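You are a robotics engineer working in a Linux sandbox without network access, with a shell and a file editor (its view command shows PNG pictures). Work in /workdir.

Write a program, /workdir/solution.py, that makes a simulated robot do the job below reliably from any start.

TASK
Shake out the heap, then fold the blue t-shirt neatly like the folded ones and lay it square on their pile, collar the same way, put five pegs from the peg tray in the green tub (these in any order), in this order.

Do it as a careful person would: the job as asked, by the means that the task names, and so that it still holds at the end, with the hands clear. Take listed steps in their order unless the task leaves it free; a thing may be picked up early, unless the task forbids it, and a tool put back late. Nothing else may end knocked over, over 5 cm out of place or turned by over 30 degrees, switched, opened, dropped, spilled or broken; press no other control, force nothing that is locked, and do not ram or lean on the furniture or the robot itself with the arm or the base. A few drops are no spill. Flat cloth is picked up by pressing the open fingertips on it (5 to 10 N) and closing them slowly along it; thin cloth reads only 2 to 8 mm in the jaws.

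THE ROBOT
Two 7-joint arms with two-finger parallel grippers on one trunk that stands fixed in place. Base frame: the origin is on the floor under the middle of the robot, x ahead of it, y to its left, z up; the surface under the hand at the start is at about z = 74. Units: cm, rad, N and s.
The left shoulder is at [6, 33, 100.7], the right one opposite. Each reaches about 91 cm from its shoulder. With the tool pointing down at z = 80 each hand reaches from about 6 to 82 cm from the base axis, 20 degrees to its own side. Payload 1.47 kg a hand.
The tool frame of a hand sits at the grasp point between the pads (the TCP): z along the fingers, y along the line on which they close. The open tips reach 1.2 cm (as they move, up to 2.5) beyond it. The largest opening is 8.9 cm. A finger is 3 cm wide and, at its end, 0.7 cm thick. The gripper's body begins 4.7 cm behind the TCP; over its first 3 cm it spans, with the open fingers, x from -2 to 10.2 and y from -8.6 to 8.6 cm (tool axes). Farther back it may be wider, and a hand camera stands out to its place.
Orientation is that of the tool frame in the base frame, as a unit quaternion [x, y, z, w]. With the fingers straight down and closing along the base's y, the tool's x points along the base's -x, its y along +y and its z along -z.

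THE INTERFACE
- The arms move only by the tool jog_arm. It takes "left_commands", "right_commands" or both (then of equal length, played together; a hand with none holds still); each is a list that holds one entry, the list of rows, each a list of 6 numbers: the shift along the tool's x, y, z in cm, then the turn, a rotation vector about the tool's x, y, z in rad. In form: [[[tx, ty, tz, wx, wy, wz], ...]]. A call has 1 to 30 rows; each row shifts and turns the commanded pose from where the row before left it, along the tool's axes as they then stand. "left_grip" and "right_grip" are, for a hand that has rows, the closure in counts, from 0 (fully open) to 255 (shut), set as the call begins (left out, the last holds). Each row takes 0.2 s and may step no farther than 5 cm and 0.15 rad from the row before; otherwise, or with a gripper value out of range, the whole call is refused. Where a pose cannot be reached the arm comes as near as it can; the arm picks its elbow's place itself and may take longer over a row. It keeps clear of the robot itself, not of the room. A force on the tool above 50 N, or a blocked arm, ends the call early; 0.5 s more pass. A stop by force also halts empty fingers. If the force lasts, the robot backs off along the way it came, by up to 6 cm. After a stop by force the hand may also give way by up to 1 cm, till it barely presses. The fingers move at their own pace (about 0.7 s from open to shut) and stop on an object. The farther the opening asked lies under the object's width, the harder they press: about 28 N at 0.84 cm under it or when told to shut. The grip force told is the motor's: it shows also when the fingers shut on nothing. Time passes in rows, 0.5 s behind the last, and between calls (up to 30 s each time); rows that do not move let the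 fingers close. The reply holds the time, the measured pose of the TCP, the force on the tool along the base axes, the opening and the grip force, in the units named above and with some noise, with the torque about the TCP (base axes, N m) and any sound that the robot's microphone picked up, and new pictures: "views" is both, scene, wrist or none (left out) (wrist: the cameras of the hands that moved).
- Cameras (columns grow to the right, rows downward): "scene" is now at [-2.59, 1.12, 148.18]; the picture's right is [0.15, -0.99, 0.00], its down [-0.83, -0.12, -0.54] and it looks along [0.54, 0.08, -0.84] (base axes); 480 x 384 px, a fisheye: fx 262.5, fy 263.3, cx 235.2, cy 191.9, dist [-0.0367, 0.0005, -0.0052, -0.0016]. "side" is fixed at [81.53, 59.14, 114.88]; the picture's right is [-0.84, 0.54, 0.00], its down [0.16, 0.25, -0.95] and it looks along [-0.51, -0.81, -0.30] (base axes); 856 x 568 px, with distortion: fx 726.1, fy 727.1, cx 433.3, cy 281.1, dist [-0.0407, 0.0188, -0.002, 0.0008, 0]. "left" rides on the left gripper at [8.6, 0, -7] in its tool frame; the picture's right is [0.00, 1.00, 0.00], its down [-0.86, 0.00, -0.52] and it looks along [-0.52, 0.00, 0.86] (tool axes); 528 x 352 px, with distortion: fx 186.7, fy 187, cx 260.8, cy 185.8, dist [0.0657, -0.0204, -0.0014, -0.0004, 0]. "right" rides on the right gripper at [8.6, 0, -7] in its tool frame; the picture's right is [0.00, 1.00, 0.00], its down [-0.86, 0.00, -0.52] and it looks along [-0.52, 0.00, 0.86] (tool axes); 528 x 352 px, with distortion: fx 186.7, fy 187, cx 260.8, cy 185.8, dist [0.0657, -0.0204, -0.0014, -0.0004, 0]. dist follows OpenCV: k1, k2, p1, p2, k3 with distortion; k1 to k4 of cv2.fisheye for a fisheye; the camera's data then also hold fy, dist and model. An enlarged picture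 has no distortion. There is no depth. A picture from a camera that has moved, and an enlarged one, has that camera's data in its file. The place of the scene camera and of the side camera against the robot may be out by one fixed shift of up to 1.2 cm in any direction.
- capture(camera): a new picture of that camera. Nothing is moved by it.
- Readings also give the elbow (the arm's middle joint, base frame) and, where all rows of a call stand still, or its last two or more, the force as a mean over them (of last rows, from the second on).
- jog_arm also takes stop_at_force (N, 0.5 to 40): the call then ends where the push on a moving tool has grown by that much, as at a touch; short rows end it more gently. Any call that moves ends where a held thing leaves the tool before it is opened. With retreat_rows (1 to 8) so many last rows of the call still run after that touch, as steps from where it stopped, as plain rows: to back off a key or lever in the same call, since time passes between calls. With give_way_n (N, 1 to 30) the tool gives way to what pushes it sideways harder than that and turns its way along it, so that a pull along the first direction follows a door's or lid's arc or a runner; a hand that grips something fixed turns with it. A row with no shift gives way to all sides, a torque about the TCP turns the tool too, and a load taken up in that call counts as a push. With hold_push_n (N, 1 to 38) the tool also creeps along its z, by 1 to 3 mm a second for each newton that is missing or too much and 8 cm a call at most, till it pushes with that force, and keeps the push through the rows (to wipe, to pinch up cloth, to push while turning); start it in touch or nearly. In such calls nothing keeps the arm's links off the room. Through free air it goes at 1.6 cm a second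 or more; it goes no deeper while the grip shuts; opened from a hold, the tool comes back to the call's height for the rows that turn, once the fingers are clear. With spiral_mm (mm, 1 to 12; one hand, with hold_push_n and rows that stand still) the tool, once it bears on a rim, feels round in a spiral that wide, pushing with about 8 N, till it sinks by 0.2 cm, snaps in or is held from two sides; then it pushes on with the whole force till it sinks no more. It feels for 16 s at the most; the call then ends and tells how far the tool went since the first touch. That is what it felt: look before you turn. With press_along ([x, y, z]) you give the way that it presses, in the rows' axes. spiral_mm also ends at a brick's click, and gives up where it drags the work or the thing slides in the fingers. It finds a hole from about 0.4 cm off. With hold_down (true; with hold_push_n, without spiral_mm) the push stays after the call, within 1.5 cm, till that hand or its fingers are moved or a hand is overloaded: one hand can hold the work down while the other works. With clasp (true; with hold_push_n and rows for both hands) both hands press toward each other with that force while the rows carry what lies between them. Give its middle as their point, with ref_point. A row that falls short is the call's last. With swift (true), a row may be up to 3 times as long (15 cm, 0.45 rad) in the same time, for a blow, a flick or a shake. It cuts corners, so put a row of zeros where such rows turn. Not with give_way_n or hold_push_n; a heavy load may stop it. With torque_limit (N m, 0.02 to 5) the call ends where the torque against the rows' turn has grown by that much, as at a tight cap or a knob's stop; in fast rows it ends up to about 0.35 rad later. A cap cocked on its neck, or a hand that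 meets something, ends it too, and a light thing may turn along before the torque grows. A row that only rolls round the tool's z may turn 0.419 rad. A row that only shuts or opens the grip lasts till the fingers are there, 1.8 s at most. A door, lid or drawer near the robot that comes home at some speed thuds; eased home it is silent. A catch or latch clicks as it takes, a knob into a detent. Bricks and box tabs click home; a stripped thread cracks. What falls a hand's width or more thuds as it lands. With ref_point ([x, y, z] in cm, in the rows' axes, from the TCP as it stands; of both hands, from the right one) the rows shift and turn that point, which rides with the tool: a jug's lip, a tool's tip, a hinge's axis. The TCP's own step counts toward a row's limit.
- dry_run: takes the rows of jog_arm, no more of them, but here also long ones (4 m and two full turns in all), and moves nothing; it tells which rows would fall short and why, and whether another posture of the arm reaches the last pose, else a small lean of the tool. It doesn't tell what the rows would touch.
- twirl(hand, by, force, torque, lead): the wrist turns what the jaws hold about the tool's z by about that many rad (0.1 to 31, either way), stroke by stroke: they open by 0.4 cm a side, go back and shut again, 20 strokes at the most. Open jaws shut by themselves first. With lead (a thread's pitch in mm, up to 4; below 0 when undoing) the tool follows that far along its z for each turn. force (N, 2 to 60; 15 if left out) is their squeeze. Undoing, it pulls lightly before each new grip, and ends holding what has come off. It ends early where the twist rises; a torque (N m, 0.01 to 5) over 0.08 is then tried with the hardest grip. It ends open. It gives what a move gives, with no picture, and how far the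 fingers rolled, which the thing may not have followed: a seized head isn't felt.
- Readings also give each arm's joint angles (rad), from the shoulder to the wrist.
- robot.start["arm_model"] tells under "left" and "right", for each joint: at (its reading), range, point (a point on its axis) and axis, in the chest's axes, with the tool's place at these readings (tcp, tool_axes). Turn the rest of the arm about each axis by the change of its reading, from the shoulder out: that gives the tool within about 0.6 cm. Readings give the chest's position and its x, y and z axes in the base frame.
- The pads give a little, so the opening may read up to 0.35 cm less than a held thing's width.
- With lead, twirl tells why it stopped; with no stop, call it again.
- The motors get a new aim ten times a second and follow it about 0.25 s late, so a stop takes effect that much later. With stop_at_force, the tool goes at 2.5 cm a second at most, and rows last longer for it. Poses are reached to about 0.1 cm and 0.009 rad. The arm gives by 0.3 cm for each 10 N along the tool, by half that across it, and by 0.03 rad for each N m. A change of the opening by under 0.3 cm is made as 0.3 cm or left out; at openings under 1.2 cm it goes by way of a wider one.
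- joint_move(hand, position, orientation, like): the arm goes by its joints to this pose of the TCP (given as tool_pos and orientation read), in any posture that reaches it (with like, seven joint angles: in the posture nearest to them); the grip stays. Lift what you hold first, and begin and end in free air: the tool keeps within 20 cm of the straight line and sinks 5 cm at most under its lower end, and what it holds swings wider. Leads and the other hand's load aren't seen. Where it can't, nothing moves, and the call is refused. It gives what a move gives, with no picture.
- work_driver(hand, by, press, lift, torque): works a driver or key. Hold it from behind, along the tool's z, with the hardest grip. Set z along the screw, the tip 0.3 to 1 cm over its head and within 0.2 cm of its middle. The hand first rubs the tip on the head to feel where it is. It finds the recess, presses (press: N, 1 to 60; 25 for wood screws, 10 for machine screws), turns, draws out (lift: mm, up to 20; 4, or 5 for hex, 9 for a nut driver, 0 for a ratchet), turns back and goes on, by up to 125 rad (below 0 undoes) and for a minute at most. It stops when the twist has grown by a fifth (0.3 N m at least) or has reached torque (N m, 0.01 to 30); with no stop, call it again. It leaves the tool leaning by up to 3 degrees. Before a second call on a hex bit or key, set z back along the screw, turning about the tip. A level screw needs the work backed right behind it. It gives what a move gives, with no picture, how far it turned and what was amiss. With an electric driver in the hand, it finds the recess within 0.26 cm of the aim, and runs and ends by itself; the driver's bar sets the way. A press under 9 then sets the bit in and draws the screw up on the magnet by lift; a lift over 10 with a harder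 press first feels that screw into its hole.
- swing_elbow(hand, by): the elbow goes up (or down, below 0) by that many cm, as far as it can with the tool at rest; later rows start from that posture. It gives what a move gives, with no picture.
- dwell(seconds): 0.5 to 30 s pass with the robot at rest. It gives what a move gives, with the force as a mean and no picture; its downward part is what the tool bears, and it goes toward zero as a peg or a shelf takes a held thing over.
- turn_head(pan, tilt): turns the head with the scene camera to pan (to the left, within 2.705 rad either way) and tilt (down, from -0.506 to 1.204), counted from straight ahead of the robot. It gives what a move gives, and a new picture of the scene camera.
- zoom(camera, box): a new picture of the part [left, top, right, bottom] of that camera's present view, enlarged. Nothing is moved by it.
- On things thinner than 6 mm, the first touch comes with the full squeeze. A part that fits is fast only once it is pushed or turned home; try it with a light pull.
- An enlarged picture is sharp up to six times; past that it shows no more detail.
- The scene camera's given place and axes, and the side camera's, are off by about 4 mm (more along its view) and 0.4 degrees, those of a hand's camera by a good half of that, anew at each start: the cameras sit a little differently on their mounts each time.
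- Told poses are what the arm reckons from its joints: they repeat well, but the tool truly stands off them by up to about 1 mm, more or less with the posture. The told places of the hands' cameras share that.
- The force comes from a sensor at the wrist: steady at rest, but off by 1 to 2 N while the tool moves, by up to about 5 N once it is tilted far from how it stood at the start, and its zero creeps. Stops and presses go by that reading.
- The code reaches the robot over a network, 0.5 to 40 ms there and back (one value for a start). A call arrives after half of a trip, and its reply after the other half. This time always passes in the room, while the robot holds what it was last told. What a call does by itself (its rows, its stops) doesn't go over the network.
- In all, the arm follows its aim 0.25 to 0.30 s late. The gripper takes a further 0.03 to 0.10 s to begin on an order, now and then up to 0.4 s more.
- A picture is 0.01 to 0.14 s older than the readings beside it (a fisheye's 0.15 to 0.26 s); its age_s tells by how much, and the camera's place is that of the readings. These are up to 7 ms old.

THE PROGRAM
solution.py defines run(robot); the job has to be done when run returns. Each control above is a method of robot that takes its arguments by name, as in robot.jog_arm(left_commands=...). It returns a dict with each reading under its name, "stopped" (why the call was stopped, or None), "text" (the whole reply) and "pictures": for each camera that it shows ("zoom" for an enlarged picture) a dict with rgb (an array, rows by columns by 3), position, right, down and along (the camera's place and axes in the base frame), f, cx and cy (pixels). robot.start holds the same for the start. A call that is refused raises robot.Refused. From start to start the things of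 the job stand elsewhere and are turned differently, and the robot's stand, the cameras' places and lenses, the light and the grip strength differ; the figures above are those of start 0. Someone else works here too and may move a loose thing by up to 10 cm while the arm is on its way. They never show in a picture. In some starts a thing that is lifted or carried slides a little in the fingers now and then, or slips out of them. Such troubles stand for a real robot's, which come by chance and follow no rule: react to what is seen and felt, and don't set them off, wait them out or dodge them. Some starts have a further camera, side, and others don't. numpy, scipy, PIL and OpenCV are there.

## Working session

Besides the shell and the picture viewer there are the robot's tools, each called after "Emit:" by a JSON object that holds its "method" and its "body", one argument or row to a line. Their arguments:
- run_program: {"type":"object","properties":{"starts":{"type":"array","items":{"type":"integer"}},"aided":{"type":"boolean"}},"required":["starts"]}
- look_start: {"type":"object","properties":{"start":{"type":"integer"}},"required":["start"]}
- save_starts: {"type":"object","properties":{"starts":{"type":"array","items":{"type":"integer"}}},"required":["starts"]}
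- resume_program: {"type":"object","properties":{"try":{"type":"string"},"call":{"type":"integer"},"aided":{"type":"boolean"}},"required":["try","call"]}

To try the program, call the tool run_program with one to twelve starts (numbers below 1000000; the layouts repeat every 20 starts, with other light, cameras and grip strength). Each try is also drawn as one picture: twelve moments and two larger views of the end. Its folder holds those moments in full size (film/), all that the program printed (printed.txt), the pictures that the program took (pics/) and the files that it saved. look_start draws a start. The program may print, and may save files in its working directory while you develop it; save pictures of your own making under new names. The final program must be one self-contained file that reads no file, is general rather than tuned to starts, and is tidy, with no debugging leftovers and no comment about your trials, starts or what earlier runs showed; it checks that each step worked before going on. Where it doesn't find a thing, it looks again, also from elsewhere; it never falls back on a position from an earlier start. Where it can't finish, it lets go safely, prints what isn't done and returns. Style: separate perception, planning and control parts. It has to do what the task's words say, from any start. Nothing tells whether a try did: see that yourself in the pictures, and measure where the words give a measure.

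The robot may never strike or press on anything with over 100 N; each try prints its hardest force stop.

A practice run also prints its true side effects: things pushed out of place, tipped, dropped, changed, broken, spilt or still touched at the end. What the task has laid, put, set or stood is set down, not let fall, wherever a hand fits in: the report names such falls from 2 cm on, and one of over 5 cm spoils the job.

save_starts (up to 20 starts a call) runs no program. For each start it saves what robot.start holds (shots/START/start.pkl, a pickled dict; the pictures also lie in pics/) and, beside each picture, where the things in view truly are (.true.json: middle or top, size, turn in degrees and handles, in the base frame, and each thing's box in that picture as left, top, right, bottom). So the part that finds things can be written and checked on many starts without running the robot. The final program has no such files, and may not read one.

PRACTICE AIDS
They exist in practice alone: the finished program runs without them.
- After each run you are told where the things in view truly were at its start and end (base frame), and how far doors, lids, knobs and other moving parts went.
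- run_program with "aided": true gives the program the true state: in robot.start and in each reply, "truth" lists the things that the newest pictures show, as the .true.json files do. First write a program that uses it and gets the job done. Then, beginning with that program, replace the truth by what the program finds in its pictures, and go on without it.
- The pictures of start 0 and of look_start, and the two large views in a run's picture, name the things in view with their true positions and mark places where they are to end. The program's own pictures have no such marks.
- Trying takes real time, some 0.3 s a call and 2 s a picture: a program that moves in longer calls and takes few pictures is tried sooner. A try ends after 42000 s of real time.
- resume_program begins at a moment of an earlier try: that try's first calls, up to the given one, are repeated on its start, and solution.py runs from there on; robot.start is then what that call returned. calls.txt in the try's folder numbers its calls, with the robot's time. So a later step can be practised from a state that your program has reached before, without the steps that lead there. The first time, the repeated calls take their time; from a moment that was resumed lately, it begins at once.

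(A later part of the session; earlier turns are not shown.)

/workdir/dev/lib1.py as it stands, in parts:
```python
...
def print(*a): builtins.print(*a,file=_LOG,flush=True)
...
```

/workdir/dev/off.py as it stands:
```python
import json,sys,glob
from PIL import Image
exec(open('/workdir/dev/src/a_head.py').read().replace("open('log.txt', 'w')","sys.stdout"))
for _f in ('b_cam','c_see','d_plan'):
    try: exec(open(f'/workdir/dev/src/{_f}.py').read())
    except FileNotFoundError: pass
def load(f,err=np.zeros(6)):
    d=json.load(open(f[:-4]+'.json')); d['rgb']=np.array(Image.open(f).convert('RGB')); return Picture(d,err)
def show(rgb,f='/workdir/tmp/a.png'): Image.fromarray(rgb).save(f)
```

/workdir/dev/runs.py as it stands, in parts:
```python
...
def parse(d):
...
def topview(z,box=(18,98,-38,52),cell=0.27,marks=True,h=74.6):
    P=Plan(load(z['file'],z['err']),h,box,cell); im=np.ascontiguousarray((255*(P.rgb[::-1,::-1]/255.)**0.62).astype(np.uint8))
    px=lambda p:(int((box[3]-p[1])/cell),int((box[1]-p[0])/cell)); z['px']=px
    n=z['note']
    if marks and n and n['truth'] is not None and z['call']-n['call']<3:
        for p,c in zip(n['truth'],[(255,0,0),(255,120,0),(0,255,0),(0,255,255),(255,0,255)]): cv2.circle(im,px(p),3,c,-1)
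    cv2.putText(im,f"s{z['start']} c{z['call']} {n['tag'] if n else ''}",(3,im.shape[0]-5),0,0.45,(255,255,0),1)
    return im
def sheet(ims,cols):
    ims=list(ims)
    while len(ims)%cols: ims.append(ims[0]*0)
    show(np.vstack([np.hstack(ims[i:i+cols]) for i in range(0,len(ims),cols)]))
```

```bash
cd /workdir; cat dev/runs.py; python3 - <<'E'
exec(open('/workdir/dev/off.py').read()); exec(open('/workdir/dev/runs.py').read())
ims=[]
for k in (112,115,109):
    zs,notes=parse(f'/workdir/runs/042_start{k}')
    c0=[n for n in notes if n['tag']=='crossed'][0]['call']; c1=[n for n in notes if n['tag']=='side right'][0]['call']
    sel=[z for z in zs if c0<=z['call']<=c1+2]
    print(k,[(z['call']) for z in sel])
    sel=[sel[0]]+sel[-3:]
    for z in sel: ims.append(topview(z,box=(16,80,-32,50),cell=0.2,h=75))
sheet(ims,4)
E
```

```text
# exec after off.py: parse a run folder
import re,ast
def nums(s): return [float(x) for x in re.findall(r'-?\d+\.?\d*(?:e-?\d+)?',s)]
def parse(d):
    L=open(d+'/log.txt').read().split('\n'); notes=[]; room=None; err=np.zeros(6)
    for i,l in enumerate(L):
        m=re.match(r'\[(\d+) ([\d.]+)s \d+\] (.*?) L (\[.*?\]) ([\d.]+) (\[.*?\]) R (\[.*?\]) ([\d.]+)',l)
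        if m:
            n=dict(call=int(m[1]),tag=m[3],left=vec(*nums(m[4])),right=vec(*nums(m[7])),lo=float(m[5]),ro=float(m[8]),truth=None)
            if L[i+1].startswith('      hem'): n['truth']=np.array(nums(L[i+1].split('open')[0])).reshape(5,3)
            notes.append(n)
        if l.startswith('survey'):
            b=[Box(v[:2],np.radians(v[2]),v[3:]) for v in map(nums,re.findall(r'<(.*?)>',l)[:4])]; e=nums(l)[:2]
            room=Room(e[0],b[0],e[1],b[1],b[2],b[3])
        if l.startswith('   anchors'):
            v=nums(l)[-6:]; err=np.r_[v[:3],np.radians(v[3:])]
    calls=[l.split() for l in open(d+'/calls.txt')]; zc=[int(c[0]) for c in calls if len(c)>3 and c[3]=='zoom']
    zs=sorted(glob.glob(d+'/pics/*zoom.png')); zc=zc[len(zc)-len(zs):]; out=[]
    for c,f in zip(zc,zs):
        prev=[n for n in notes if n['call']<=c]
        out.append(dict(call=c,file=f,note=prev[-1] if prev else None,err=err,room=room,start=int(d.split('start')[-1])))
    return out,notes
def topview(z,box=(18,98,-38,52),cell=0.27,marks=True,h=74.6):
    P=Plan(load(z['file'],z['err']),h,box,cell); im=np.ascontiguousarray((255*(P.rgb[::-1,::-1]/255.)**0.62).astype(np.uint8))
    px=lambda p:(int((box[3]-p[1])/cell),int((box[1]-p[0])/cell)); z['px']=px
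    n=z['note']
    if marks and n and n['truth'] is not None and z['call']-n['call']<3:
        for p,c in zip(n['truth'],[(255,0,0),(255,120,0),(0,255,0),(0,255,255),(255,0,255)]): cv2.circle(im,px(p),3,c,-1)
    cv2.putText(im,f"s{z['start']} c{z['call']} {n['tag'] if n else ''}",(3,im.shape[0]-5),0,0.45,(255,255,0),1)
    return im
def sheet(ims,cols):
    ims=list(ims)
    while len(ims)%cols: ims.append(ims[0]*0)
    show(np.vstack([np.hstack(ims[i:i+cols]) for i in range(0,len(ims),cols)]))
112 [104, 112, 114, 116, 123]
115 [103, 111, 113, 115, 122]
109 [94, 102, 104, 106, 108, 110, 112, 119]
```

View /workdir/tmp/a.png

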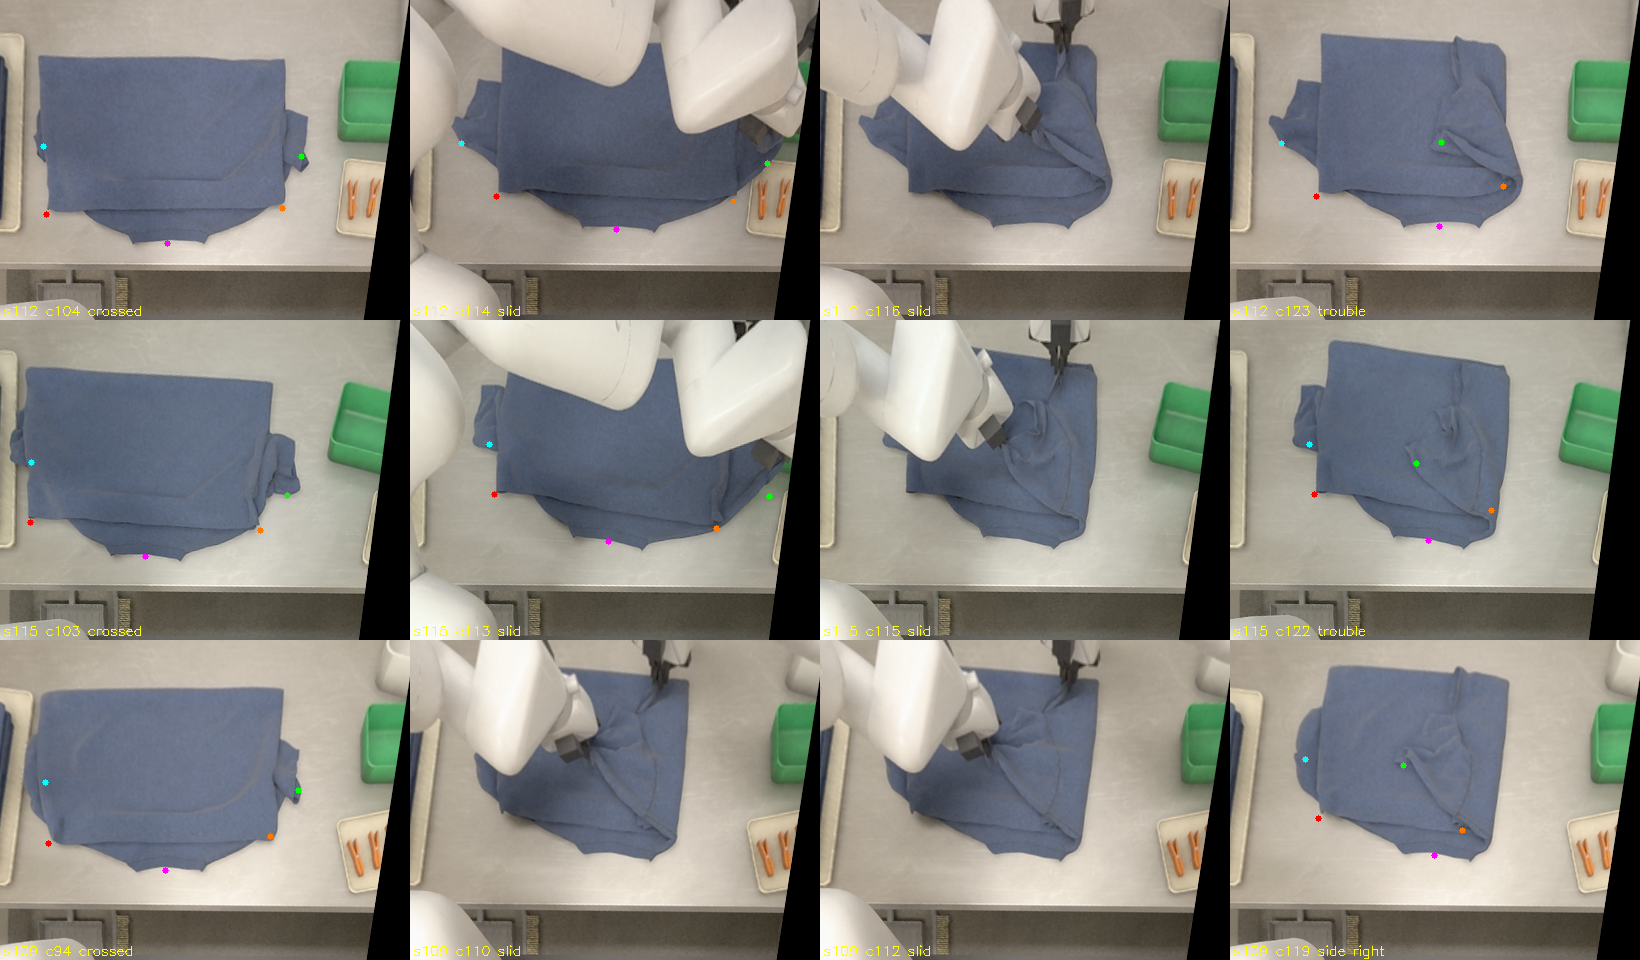

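```bash
cd /workdir; for s in 115 109 113 121 123 126 130 137; do echo "== $s"; awk '/crossed/{p=1} p{print} /right edge/{exit}' runs/042_start$s/log.txt | sed -E 's/ L \[.*//; s/^ *hem .*neck/        neck/; s/open.*//; s/ left \[.*//' | grep -E "track|neck|shift|overshoot|located|folded|right edge|slid|side right" | cut -c1-150; done
```

```text
== 115
        neck [32.8, 20.9, 74.2] 
   located [32.9 20.9] [35.96, 0.01]
   folded <[32.9 20.9] -3.2 > length 35.96 [36.29, 35.96, 35.96, 36.02, 35.93]
        neck [32.8, 20.6, 74.2] 
   track <[33.1 20.4] -4.7 > fit 37 of 180 collar [33.1 20.4]
        neck [32.9, 20.5, 74.2] 
[112 203.3s 4969] slid
        neck [35.8, 10.3, 74.2] 
   shift 14.23 expected <[33.1  6.2] -4.7 >
   track <[34.8  4.7] 1.3 > fit 35 of 180 collar None
   track <[36.1  9.4] -5.9 > fit 58 of 180 collar [36.  10.1]
   overshoot {'right': -0.23, 'left': -0.36} further {'left': -2, 'right': -2} tension -1.06
[121 218.5s 5240] side right
        neck [35.9, 10.2, 74.2] 
   located None [37.34, 0.18]
   folded <[34.8  4.7] -8.8 > length 36.72 [36.75, 36.71, 36.75, nan, nan]
   right edge [7.76, -0.05]
== 109
        neck [34.0, 16.9, 74.2] 
   located [34.  16.1] [35.92, 0.0]
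   folded <[34.  16.1] 0.3 > length 35.92 [35.64, 35.85, 36.04, 35.98, 35.94]
        neck [34.1, 16.4, 74.2] 
   track <[34.4 15.3] -2.2 > fit 37 of 175 collar [34.5 15.4]
        neck [34.3, 16.0, 74.2] 
[103 187.0s 4613] slid
        neck [36.8, 9.2, 74.2] 
   shift 9.72 expected <[34.4  5.6] -2.2 >
   track <[36.8  8.5] -6.3 > fit 43 of 175 collar [36.8  8.7]
   track <[36.7  8.8] -7.0 > fit 69 of 175 collar [36.9  8.5]
   overshoot {'right': 0.21, 'left': 1.48} further {'left': -2, 'right': -2} tension 0.64
   track <[36.7  8.8] -7.7 > fit 79 of 175 collar [36.9  8.4]
   overshoot {'right': -0.3, 'left': 0.97} further {'left': 0.52, 'right': -1.64} tension 0.64
   track <[36.7  8.8] -7.3 > fit 86 of 175 collar [36.9  8.6]
   overshoot {'right': -0.01, 'left': 0.92} further {'left': 2.17, 'right': -2.14} tension 2.32
   track <[36.7  8.7] -7.4 > fit 90 of 175 collar [36.9  8.7]
   overshoot {'right': -0.38, 'left': 0.19} further {'left': 3.72, 'right': -2.16} tension 3.62
[118 202.6s 4974] side right
        neck [36.9, 9.1, 74.2] 
   located [36.8  8.6] [36.4, -0.06]
   folded <[36.8  8.6] -4.1 > length 36.37 [36.19, 36.39, 36.8, 35.19, nan]
   right edge [10.34, 0.05]
== 113
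        neck [32.4, 10.8, 74.2] 
   located [32.5 11. ] [37.44, -0.03]
   folded <[32.5 11. ] 2.6 > length 37.45 [37.15, 37.45, 37.65, 37.19, 37.31]
        neck [32.5, 10.3, 74.2] 
   track <[32.9 10.6] 1.2 > fit 47 of 157 collar [32.8 10.5]
        neck [32.6, 10.2, 74.2] 
[110 201.1s 5099] slid
        neck [35.2, 2.5, 74.2] 
   shift 10.76 expected <[32.9 -0.1] 1.2 >
   track <[35.5  2.8] -0.6 > fit 48 of 157 collar [35.3  2.5]
   track <[35.5  3.3] -1.5 > fit 78 of 157 collar [35.3  2.7]
   overshoot {'right': 0.27, 'left': 1.02} further {'left': -2, 'right': -2} tension 1.68
   track <[35.5  3.4] -2.0 > fit 84 of 157 collar [35.4  2.8]
   overshoot {'right': -0.5, 'left': 0.12} further {'left': -0.26, 'right': -1.54} tension 2.58
[121 219.3s 5457] side right
        neck [35.2, 2.5, 74.2] 
   located [35.4  2.8] [37.87, -0.04]
   folded <[35.4  2.8] 0.1 > length 37.84 [37.85, 37.84, 37.87, 36.6, nan]
   right edge [9.77, 0.06]
== 121
        neck [30.2, 16.1, 74.2] 
   located [30.5 15.6] [36.41, -0.01]
   folded <[30.5 15.6] 1.3 > length 36.38 [35.66, 36.22, 36.45, 36.43, 36.47]
        neck [30.3, 15.8, 74.2] 
   track <[30.7 15.4] -0.4 > fit 50 of 176 collar [30.7 15.3]
        neck [30.3, 15.7, 74.2] 
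[110 197.3s 5077] slid
        neck [33.1, 9.8, 74.2] 
   shift 10.31 expected <[30.7  5.1] -0.4 >
   track <[33.3  9.7] -5.2 > fit 51 of 176 collar [33.4  9.7]
   track <[33.6  9.9] -5.0 > fit 75 of 176 collar [33.5  9.4]
   overshoot {'right': 1.34, 'left': 2.29} further {'left': -2, 'right': -2} tension 0.3
   track <[33.5  9.9] -5.1 > fit 82 of 176 collar [33.5  9.2]
   overshoot {'right': -0.63, 'left': 0.29} further {'left': 1.89, 'right': 0.27} tension 0.16
[121 212.9s 5374] side right
        neck [33.2, 9.7, 74.2] 
   located [33.5  9.5] [37.28, -0.07]
   folded <[33.5  9.5] -1.4 > length 37.19 [37.1, 37.19, 37.21, 35.31, nan]
   right edge [11.11, 0.03]
== 123
        neck [33.8, 4.9, 74.2] 
   located [34.2  5.1] [35.32, -0.01]
   folded <[34.2  5.1] 0.8 > length 35.5 [35.89, 35.54, 35.19, 35.5, 35.64]
        neck [33.9, 4.3, 74.2] 
   track <[35.1  4.2] 3.3 > fit 38 of 157 collar [34.8  4.1]
   track <[35.8  3.1] 6.2 > fit 36 of 157 collar [35.3  2.7]
        neck [35.1, 2.7, 74.8] 
[108 187.9s 5055] slid
        neck [36.7, -8.2, 74.5] 
   shift 12.09 expected <[35.8 -9. ] 6.2 >
   track <[37.3 -7.8] 6.1 > fit 29 of 157 collar [37.  -8.2]
   track <[37.1 -7.4] 3.4 > fit 74 of 157 collar [36.9 -7.7]
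   overshoot {'right': -0.56, 'left': 0.27} further {'left': -2, 'right': -2} tension 11.45
[117 205.3s 5424] side right
        neck [36.6, -8.0, 74.2] 
   located [36.9 -7.9] [35.5, 0.02]
   folded <[36.9 -7.9] 2.5 > length 35.53 [35.72, 35.38, 35.56, nan, nan]
   right edge [10.14, -0.03]
== 126
        neck [29.1, 8.5, 74.2] 
   located [28.8  9. ] [36.52, 0.01]
   folded <[28.8  9. ] 0.9 > length 36.49 [36.36, 36.49, 36.55, 36.44, 36.25]
        neck [29.2, 8.0, 74.2] 
   track <[29.5  8.4] 0.7 > fit 50 of 176 collar [29.4  7.8]
        neck [29.7, 7.5, 74.6] 
[112 197.0s 4780] slid
        neck [30.7, 1.2, 74.3] 
   shift 7.43 expected <[29.5  1. ] 0.7 >
   track <[30.4  1.8] 0.6 > fit 65 of 176 collar [30.3  1.5]
   track <[30.3  1.8] 0.4 > fit 81 of 176 collar [30.2  1.6]
   overshoot {'right': -0.54, 'left': -0.36} further {'left': -2, 'right': -2} tension 1.22
[121 212.9s 5119] side right
        neck [30.5, 1.4, 74.2] 
   located [30.2  1.6] [36.88, -0.01]
   folded <[30.2  1.6] 1.2 > length 36.89 [36.81, 36.89, 36.76, 25.05, nan]
   right edge [9.69, 0.05]
== 130
        neck [30.7, 10.6, 74.2] 
   located [30.7 10.4] [35.85, 0.01]
   folded <[30.7 10.4] -0.7 > length 35.85 [35.86, 35.95, 35.85, 35.78, 35.74]
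        neck [30.8, 9.9, 74.2] 
   track <[31.4  9.4] -0.6 > fit 43 of 177 collar [31.3  9. ]
        neck [31.2, 9.2, 74.4] 
[109 194.9s 4942] slid
        neck [32.6, 4.9, 74.2] 
   shift 6.3 expected <[31.4  3.1] -0.6 >
   track <[32.6  4.6] -0.6 > fit 62 of 177 collar [32.6  4.7]
   track <[32.7  4.6] -0.5 > fit 82 of 177 collar [32.5  4.7]
   overshoot {'right': 0.64, 'left': 1.14} further {'left': -2, 'right': -2} tension 2.42
   track <[32.7  4.8] -0.6 > fit 86 of 177 collar [32.6  4.8]
   overshoot {'right': -0.34, 'left': 0.29} further {'left': -0.06, 'right': -0.92} tension 3.58
[120 212.4s 5304] side right
        neck [32.5, 5.1, 74.2] 
   located [32.5  4.7] [36.53, -0.01]
   folded <[32.5  4.7] -0.0 > length 36.53 [36.53, 36.53, 36.65, nan, nan]
   right edge [10.68, -0.0]
== 137
        neck [29.2, 19.0, 74.2] 
   located [28.9 18.9] [35.74, 0.0]
   folded <[28.9 18.9] -2.3 > length 35.69 [35.39, 35.71, 35.69, 35.86, 35.5]
        neck [29.3, 18.5, 74.2] 
   track <[29.3 17.7] -2.7 > fit 54 of 176 collar [29.3 17.5]
        neck [29.6, 17.5, 74.2] 
[113 211.1s 5227] slid
        neck [30.1, 6.2, 74.2] 
   shift 11.96 expected <[29.3  5.7] -2.7 >
   track <[29.8  6.4] -2.3 > fit 67 of 176 collar [29.7  6.2]
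   track <[29.7  6.5] -2.6 > fit 87 of 176 collar [29.6  6.3]
   overshoot {'right': -0.3, 'left': -0.3} further {'left': -2, 'right': -2} tension 1.95
[122 228.1s 5578] side right
        neck [30.1, 6.3, 74.2] 
   located [29.6  6.3] [35.89, 0.01]
   folded <[29.6  6.3] -3.1 > length 35.9 [35.73, 35.91, 35.92, nan, nan]
   right edge [8.75, 0.07]
```

```bash
cd /workdir; sed -n '/^class Flap/,/^def plan_tray/p' dev/src/d_plan.py; sed -n '/^def plan_lane/,/^class Pinch/p' dev/src/d_plan.py; cat dev/src/b_cam.py | sed -n '/^class Plan/,$p'
```

```text
class Flap:
    """A part of the shirt that both hands turn over a line, while the rest of the shirt keeps its outline.

    The line and that outline are given in the shirt's frame. The line has its u toward the flap.
    """

    def __init__(self, shirt, line, span, short, rest=None):
        self.shirt, self.rest, self.line, self.span = shirt, rest, line, span
        self.places, self.attitudes, self.further = {}, {}, dict.fromkeys(SIDE, -short)

    @property
    def crease(self):
        return Frame(self.shirt.at(*self.line.origin), self.shirt.yaw + self.line.yaw)

    def hold(self, hand, point, yaw, lean=0.0, turns=True):
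        """Notes where and how a hand has the flap while that lies out flat."""
        self.places[hand], self.attitudes[hand] = self.crease.local(point), (yaw, lean, turns)

    def slacken(self, by, hands=SIDE):
        """Brings these hands nearer to the middle between both, along the crease."""
        middle = np.mean(list(self.places.values()), 0)[1]
        for hand in hands:
            self.places[hand][1] -= np.sign(self.places[hand][1] - middle) * by / len(hands)

    def aims(self, swing, height):
        """The hands at a swing from 1 (the flap out flat) to -1 (over), and at a share of the flap's width up.

        Each turns with its piece of cloth. A leaning hand, which passes under the other arm, keeps low and turns early.
        """
        aims = {}
        for hand, (radius, v) in self.places.items():
            yaw, lean, turns = self.attitudes[hand]
            point = self.crease.at(radius * swing + min(swing, 0) * self.further[hand], v)
            turned, rise = (max(2 * swing - 1, -1), min(radius, 16)) if lean else (swing, radius)
            twist = wrap(yaw - self.crease.yaw - QUARTER, np.pi) * turns
            if abs(twist) > 1.1:
                twist = SIDE[hand] * (twist * SIDE[hand] % np.pi)
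            yaw += (twist if turned > 0 else np.clip(twist, -0.95, 0.95)) * turned - twist
            lean *= np.clip((norm(point - SHOULDER[hand][:2]) - 36) / 22, 0, 1)
            aims[hand] = aim(point, TABLE + 0.9 + height * rise + 1.3 * (swing < 0), yaw, lean)
        return aims

    def overshoot(self, cloth):
        """How far the cloth still reaches beyond the crease on each hand's side, or None if that can't be seen."""
        along = np.arange(*self.span, 2.0)
        beyond = np.array([cloth.reach(self.crease, 0, 1, v) for v in along])
        seen = beyond > -8
        log('   beyond', beyond)  #DEV
        if seen.sum() < 3:
            return None
        ends = {hand: np.clip(place[1], *self.span) for hand, place in self.places.items()}
        return {hand: np.average(beyond[seen], weights=np.exp(-(2.4 * (along[seen] - end) / np.ptp(along)) ** 2))
                for hand, end in ends.items()}


def plan_lane(room):
    """Where to lay the shirt out: its collar near, and with room for the fingers to its right."""
    u, v = np.transpose([(9, 26), (13, 29), (18, 29), (23, 28), (28, 27), (36, 27)])

    def cost(lane):
        right = min(box.gap(lane.at(u, -v)).min() for box in (room.peg_tray, room.tub))
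        body, sleeve = (room.tray.gap(lane.at(u, reach)).min() for reach in (24.5, v))
        return np.maximum([4 - right, 1.5 - body, 2 - sleeve], 0) ** 2 @ [1, 1, 0.05] + 0.1 * abs(lane.origin[1] - 6)

    return min((Frame((max(room.edge + 4.5, 29), y), 0) for y in np.arange(-8, 24, 0.5)), key=cost)


def plan_slide(room, frame):
    """By how much the shirt has to go to the right, to be in reach and clear of the linen tray."""
    right, left = room.free_strip()
    return frame.at(15, 0)[1] - max(min(5, left - 37), right + 14)


def has_room(room, body):
    """Whether a shirt that lies there leaves the fingers room to fold it."""
    places = body.at(*np.transpose([(0, 0), (12, -27), (18, -28), (24, -27), (33, -24), (10, 23.5), (35, 23.5)]))
    return bool(np.all(room.clearance(places) > [0.7, 0.8, 0.8, 0.8, 3.2, 0, 0]))


def plan_tray_strokes(room, limit):
    """How the linen tray goes to the left of a y, where both hands reach it, and turns a quarter to the left.

    Each stroke is a grip on a long rim (its u and its side) and the frames that the tray passes. The tray trails
    behind the grip, which can't bear much twist, and its corners keep off the wall.
    """
    home, turned = room.tray, QUARTER + room.tray.yaw - room.pile.yaw
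    x, y = home.origin
    slanted, across = Frame((65.5, y - 8.7), 1.0), Frame((54.5, limit + 21.5), turned)
    return [((-14, -1), [home, Frame((min(x - 1.5, 45), y - 5.3), 0), slanted]),
            ((0, 1), [slanted, Frame((57.5, 0.6 * slanted.origin[1] + 0.4 * across.origin[1]), 1.3), across]),
            ((0, -1), [across, Frame((max(room.edge + 18, 44.5), across.origin[1]), turned)])]


def between(start, end):
    """Frames at small steps from one to another, without the first."""
    steps = np.linspace(vec(*start.origin, start.yaw), vec(*end.origin, end.yaw), 6)
    return [Frame(step[:2], step[2]) for step in steps[1:]]


def on_rim(frame, width, grip, height):
    """The left hand's aim so high above its grip on a long rim of the linen tray, tilted away from the pile."""
    u, side = grip
    place = frame.at(u, side * (width / 2 - 0.05 + 0.18 * height))
    return {"left": aim(place, TABLE + 0.55 + height, frame.yaw, 0, -0.18 * side)}


class Flap:
    """A part of the shirt that both hands turn over a line, while the rest of the shirt keeps its outline.

    The line and that outline are given in the shirt's frame. The line has its u toward the flap.
    """

    def __init__(self, shirt, line, span, short, rest=None):
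        self.shirt, self.rest, self.line, self.span = shirt, rest, line, span
        self.places, self.attitudes, self.further = {}, {}, dict.fromkeys(SIDE, -short)

    @property
    def crease(self):
        return Frame(self.shirt.at(*self.line.origin), self.shirt.yaw + self.line.yaw)

    def hold(self, hand, point, yaw, lean=0.0, turns=True):
        """Notes where and how a hand has the flap while that lies out flat."""
        self.places[hand], self.attitudes[hand] = self.crease.local(point), (yaw, lean, turns)

    def slacken(self, by, hands=SIDE):
        """Brings these hands nearer to the middle between both, along the crease."""
        middle = np.mean(list(self.places.values()), 0)[1]
        for hand in hands:
            self.places[hand][1] -= np.sign(self.places[hand][1] - middle) * by / len(hands)

    def aims(self, swing, height):
        """The hands at a swing from 1 (the flap out flat) to -1 (over), and at a share of the flap's width up.

        Each turns with its piece of cloth. A leaning hand, which passes under the other arm, keeps low and turns early.
        """
        aims = {}
        for hand, (radius, v) in self.places.items():
            yaw, lean, turns = self.attitudes[hand]
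            point = self.crease.at(radius * swing + min(swing, 0) * self.further[hand], v)
            turned, rise = (max(2 * swing - 1, -1), min(radius, 16)) if lean else (swing, radius)
            twist = wrap(yaw - self.crease.yaw - QUARTER, np.pi) * turns
            if abs(twist) > 1.1:
                twist = SIDE[hand] * (twist * SIDE[hand] % np.pi)
            yaw += (twist if turned > 0 else np.clip(twist, -0.95, 0.95)) * turned - twist
            lean *= np.clip((norm(point - SHOULDER[hand][:2]) - 36) / 22, 0, 1)
            aims[hand] = aim(point, TABLE + 0.9 + height * rise + 1.3 * (swing < 0), yaw, lean)
        return aims

    def overshoot(self, cloth):
        """How far the cloth still reaches beyond the crease on each hand's side, or None if that can't be seen."""
        along = np.arange(*self.span, 2.0)
        beyond = np.array([cloth.reach(self.crease, 0, 1, v) for v in along])
        seen = beyond > -8
        log('   beyond', beyond)  #DEV
        if seen.sum() < 3:
            return None
        ends = {hand: np.clip(place[1], *self.span) for hand, place in self.places.items()}
        return {hand: np.average(beyond[seen], weights=np.exp(-(2.4 * (along[seen] - end) / np.ptp(along)) ** 2))
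                for hand, end in ends.items()}


class Plan:
    """A picture redrawn as seen from straight above, for things at one height."""

    def __init__(self, picture, z, box, cell=0.2):
        self.x0, x1, self.y0, y1 = box
        self.cell = cell
        self.x, self.y = np.meshgrid(np.arange(self.x0, x1, cell), np.arange(self.y0, y1, cell), indexing="ij")
        self.rgb = picture.sample(np.stack([self.x, self.y, np.full_like(self.x, z)], -1))

    def points(self, mask):
        return np.column_stack([self.x[mask], self.y[mask]])

    def cells(self, points):
        return ((points - [self.x0, self.y0]) / self.cell)[..., ::-1].astype(np.float32)

    def values(self, image, points):
        cells = self.cells(points)
        flat = cells.reshape(-1, cells.shape[-2], 2)
        return cv2.remap(image, flat, None, cv2.INTER_LINEAR, borderMode=cv2.BORDER_REPLICATE).reshape(cells.shape[:-1])

    def cover(self, points, margin):
        """The mask of the hull of these points, grown by a margin."""
        hull = cv2.convexHull(self.cells(points).round().astype(np.int32))
        mask = cv2.fillConvexPoly(np.zeros(self.x.shape, np.uint8), hull, 1)
        return cv2.polylines(mask, [hull], True, 1, 1 + int(2 * margin / self.cell)) > 0

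    def patches(self, mask, least):
        """The connected parts of a mask that have so many square cm, the largest first."""
        count, labels, stats, _ = cv2.connectedComponentsWithStats(mask.astype(np.uint8))
        order = 1 + np.argsort(-stats[1:count, cv2.CC_STAT_AREA])
        return [labels == i for i in order if stats[i, cv2.CC_STAT_AREA] * self.cell ** 2 >= least]

    def outline(self, mask, step=0.5):
        """The outer edge of a patch, anticlockwise."""
        contours = cv2.findContours(mask.astype(np.uint8), cv2.RETR_EXTERNAL, cv2.CHAIN_APPROX_NONE)[0]
        edge = max(contours, key=len)[:, 0, ::-1] * self.cell + [self.x0, self.y0]
        if cv2.contourArea(edge.astype(np.float32), oriented=True) < 0:
            edge = edge[::-1]
        return resample(gaussian_filter1d(edge, 1.5, axis=0, mode="wrap"), step)


def tint(rgb, channel, against, blur=0.8):
    """How much one colour channel outweighs another, whatever the brightness and the picture's colour cast."""
    smooth = cv2.GaussianBlur(rgb.astype(np.float32), (0, 0), blur)
    ratio = np.log((smooth[..., channel] + 8) / (smooth[..., against] + 8))
    lit = (smooth.max(2) > 40) & (smooth.max(2) < 245)
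    if lit.sum() < 50:
        return np.zeros_like(ratio)
    bright = lit & (smooth.mean(2) >= np.percentile(smooth.mean(2)[lit], 85))
    return np.where(smooth.max(2) > 12, ratio - np.median(ratio[bright]), 0)


def blue_mask(rgb):
    return (tint(rgb, 2, 0) > 0.25) & (tint(rgb, 2, 1) > 0.1) & (rgb[..., 0] < 200)


def green_mask(rgb):
    return (tint(rgb, 1, 0) > 0.25) & (tint(rgb, 1, 2) > 0.08)


def orange_mask(rgb):
    return (tint(rgb, 0, 1) > 0.16) & (tint(rgb, 0, 2) > 0.35) & (rgb[..., 0] > 50)


def window(point, reach):
    return point[0] - reach, point[0] + reach, point[1] - reach, point[1] + reach
```

```bash
cd /workdir; for s in 134 139; do echo == $s; grep -E "collar|body|FACING|hem lay|not the hem|next" runs/042_start$s/log.txt | sed -E 's/ j1j3.*//' | cut -c1-200; done; python3 - <<'E'
exec(open('/workdir/dev/off.py').read()); exec(open('/workdir/dev/runs.py').read())
ims=[]
for k in (134,139):
    zs,notes=parse(f'/workdir/runs/042_start{k}')
    sel=[z for z in zs if z['note'] and z['note']['tag'] in('laid','hem lay','sideways','trailed') and z['call']-z['note']['call']<6 and load(z['file']).rgb.shape]
    print(k,[(z['call'],z['note']['tag']) for z in sel])
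    seen=set(); out=[]
    for z in sel:
        if z['note']['call'] not in seen: seen.add(z['note']['call']); out.append(z)
    out=out[1:11]
    row=[topview(z,cell=0.29) for z in out]
    while len(row)<10: row.append(row[0]*0)
    ims+=row
sheet(ims,5)
E
```

```text
== 134
   next sleeve keeper left left span 69.48 first True
   next HEM keeper None None span 61.86 first False
[90 169.1s 4462] hem lay L [84.4 14.3 88.1] 0.33 [ 0.3 -2.2  1.3] R [ 84.3 -30.3  88.2] 0.23 [-0.2  2.1  1.6]
   collar [32.6 -5.8]
   body <[32.6 -5.8] 31.5 > width 0.23 shoulders [10.24, -8.13]
[100 189.1s 4903] hem lay L [85.  14.3 88. ] 0.33 [-0.2 -1.9  0.3] R [ 85.  -30.3  88. ] 0.23 [-0.2  1.6 -0.4]
   collar None
   not the hem, half 22.39
   next lowest keeper None None span 43.13 first False
   next neck keeper left None span 66.4 first False
   next sleeve keeper left None span 38.38 first False
   next lowest keeper None None span 58.91 first False
== 139
   next sleeve keeper left left span 65.89 first True
   next HEM keeper None None span 60.5 first False
[91 163.9s 4340] hem lay L [82.  33.4 87.8] 0.31 [-0.3 -2.7 -0.6] R [ 82.  -11.4  88. ] 0.25 [ 0.   2.2 -0.7]
   collar None
[101 184.6s 4765] hem lay L [84.  33.2 87.8] 0.31 [ 0.3 -1.9 -0.4] R [ 84.  -11.2  88. ] 0.25 [-0.2  1.7  0.3]
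   collar None
   not the hem, half 22.22
   next lowest keeper None None span 42.58 first False
   next sleeve keeper right left span 67.96 first False
   next HEM keeper None None span 58.09 first False
[175 332.4s 8355] hem lay L [82.  33.5 87.8] 0.36 [-0.4 -1.8 -0.6] R [ 82.1 -11.5  87.9] 0.28 [ 0.1  1.6 -0.3]
   collar [33.5  9.4]
   body <[33.5  9.4] 2.3 > width 46.5 shoulders [30.35, 28.27]
   FACING 0.0091 truth front False
   hands in body [array([49.4, 22.2]), array([ 47.8, -22.8])]
134 [(33, 'trailed'), (55, 'laid'), (74, 'laid'), (91, 'hem lay'), (101, 'hem lay'), (116, 'laid'), (137, 'laid'), (154, 'laid'), (173, 'laid')]
139 [(31, 'trailed'), (55, 'laid'), (75, 'laid'), (92, 'hem lay'), (102, 'hem lay'), (118, 'laid'), (139, 'laid'), (159, 'laid'), (176, 'hem lay'), (177, 'hem lay'), (180, 'hem lay')]
```

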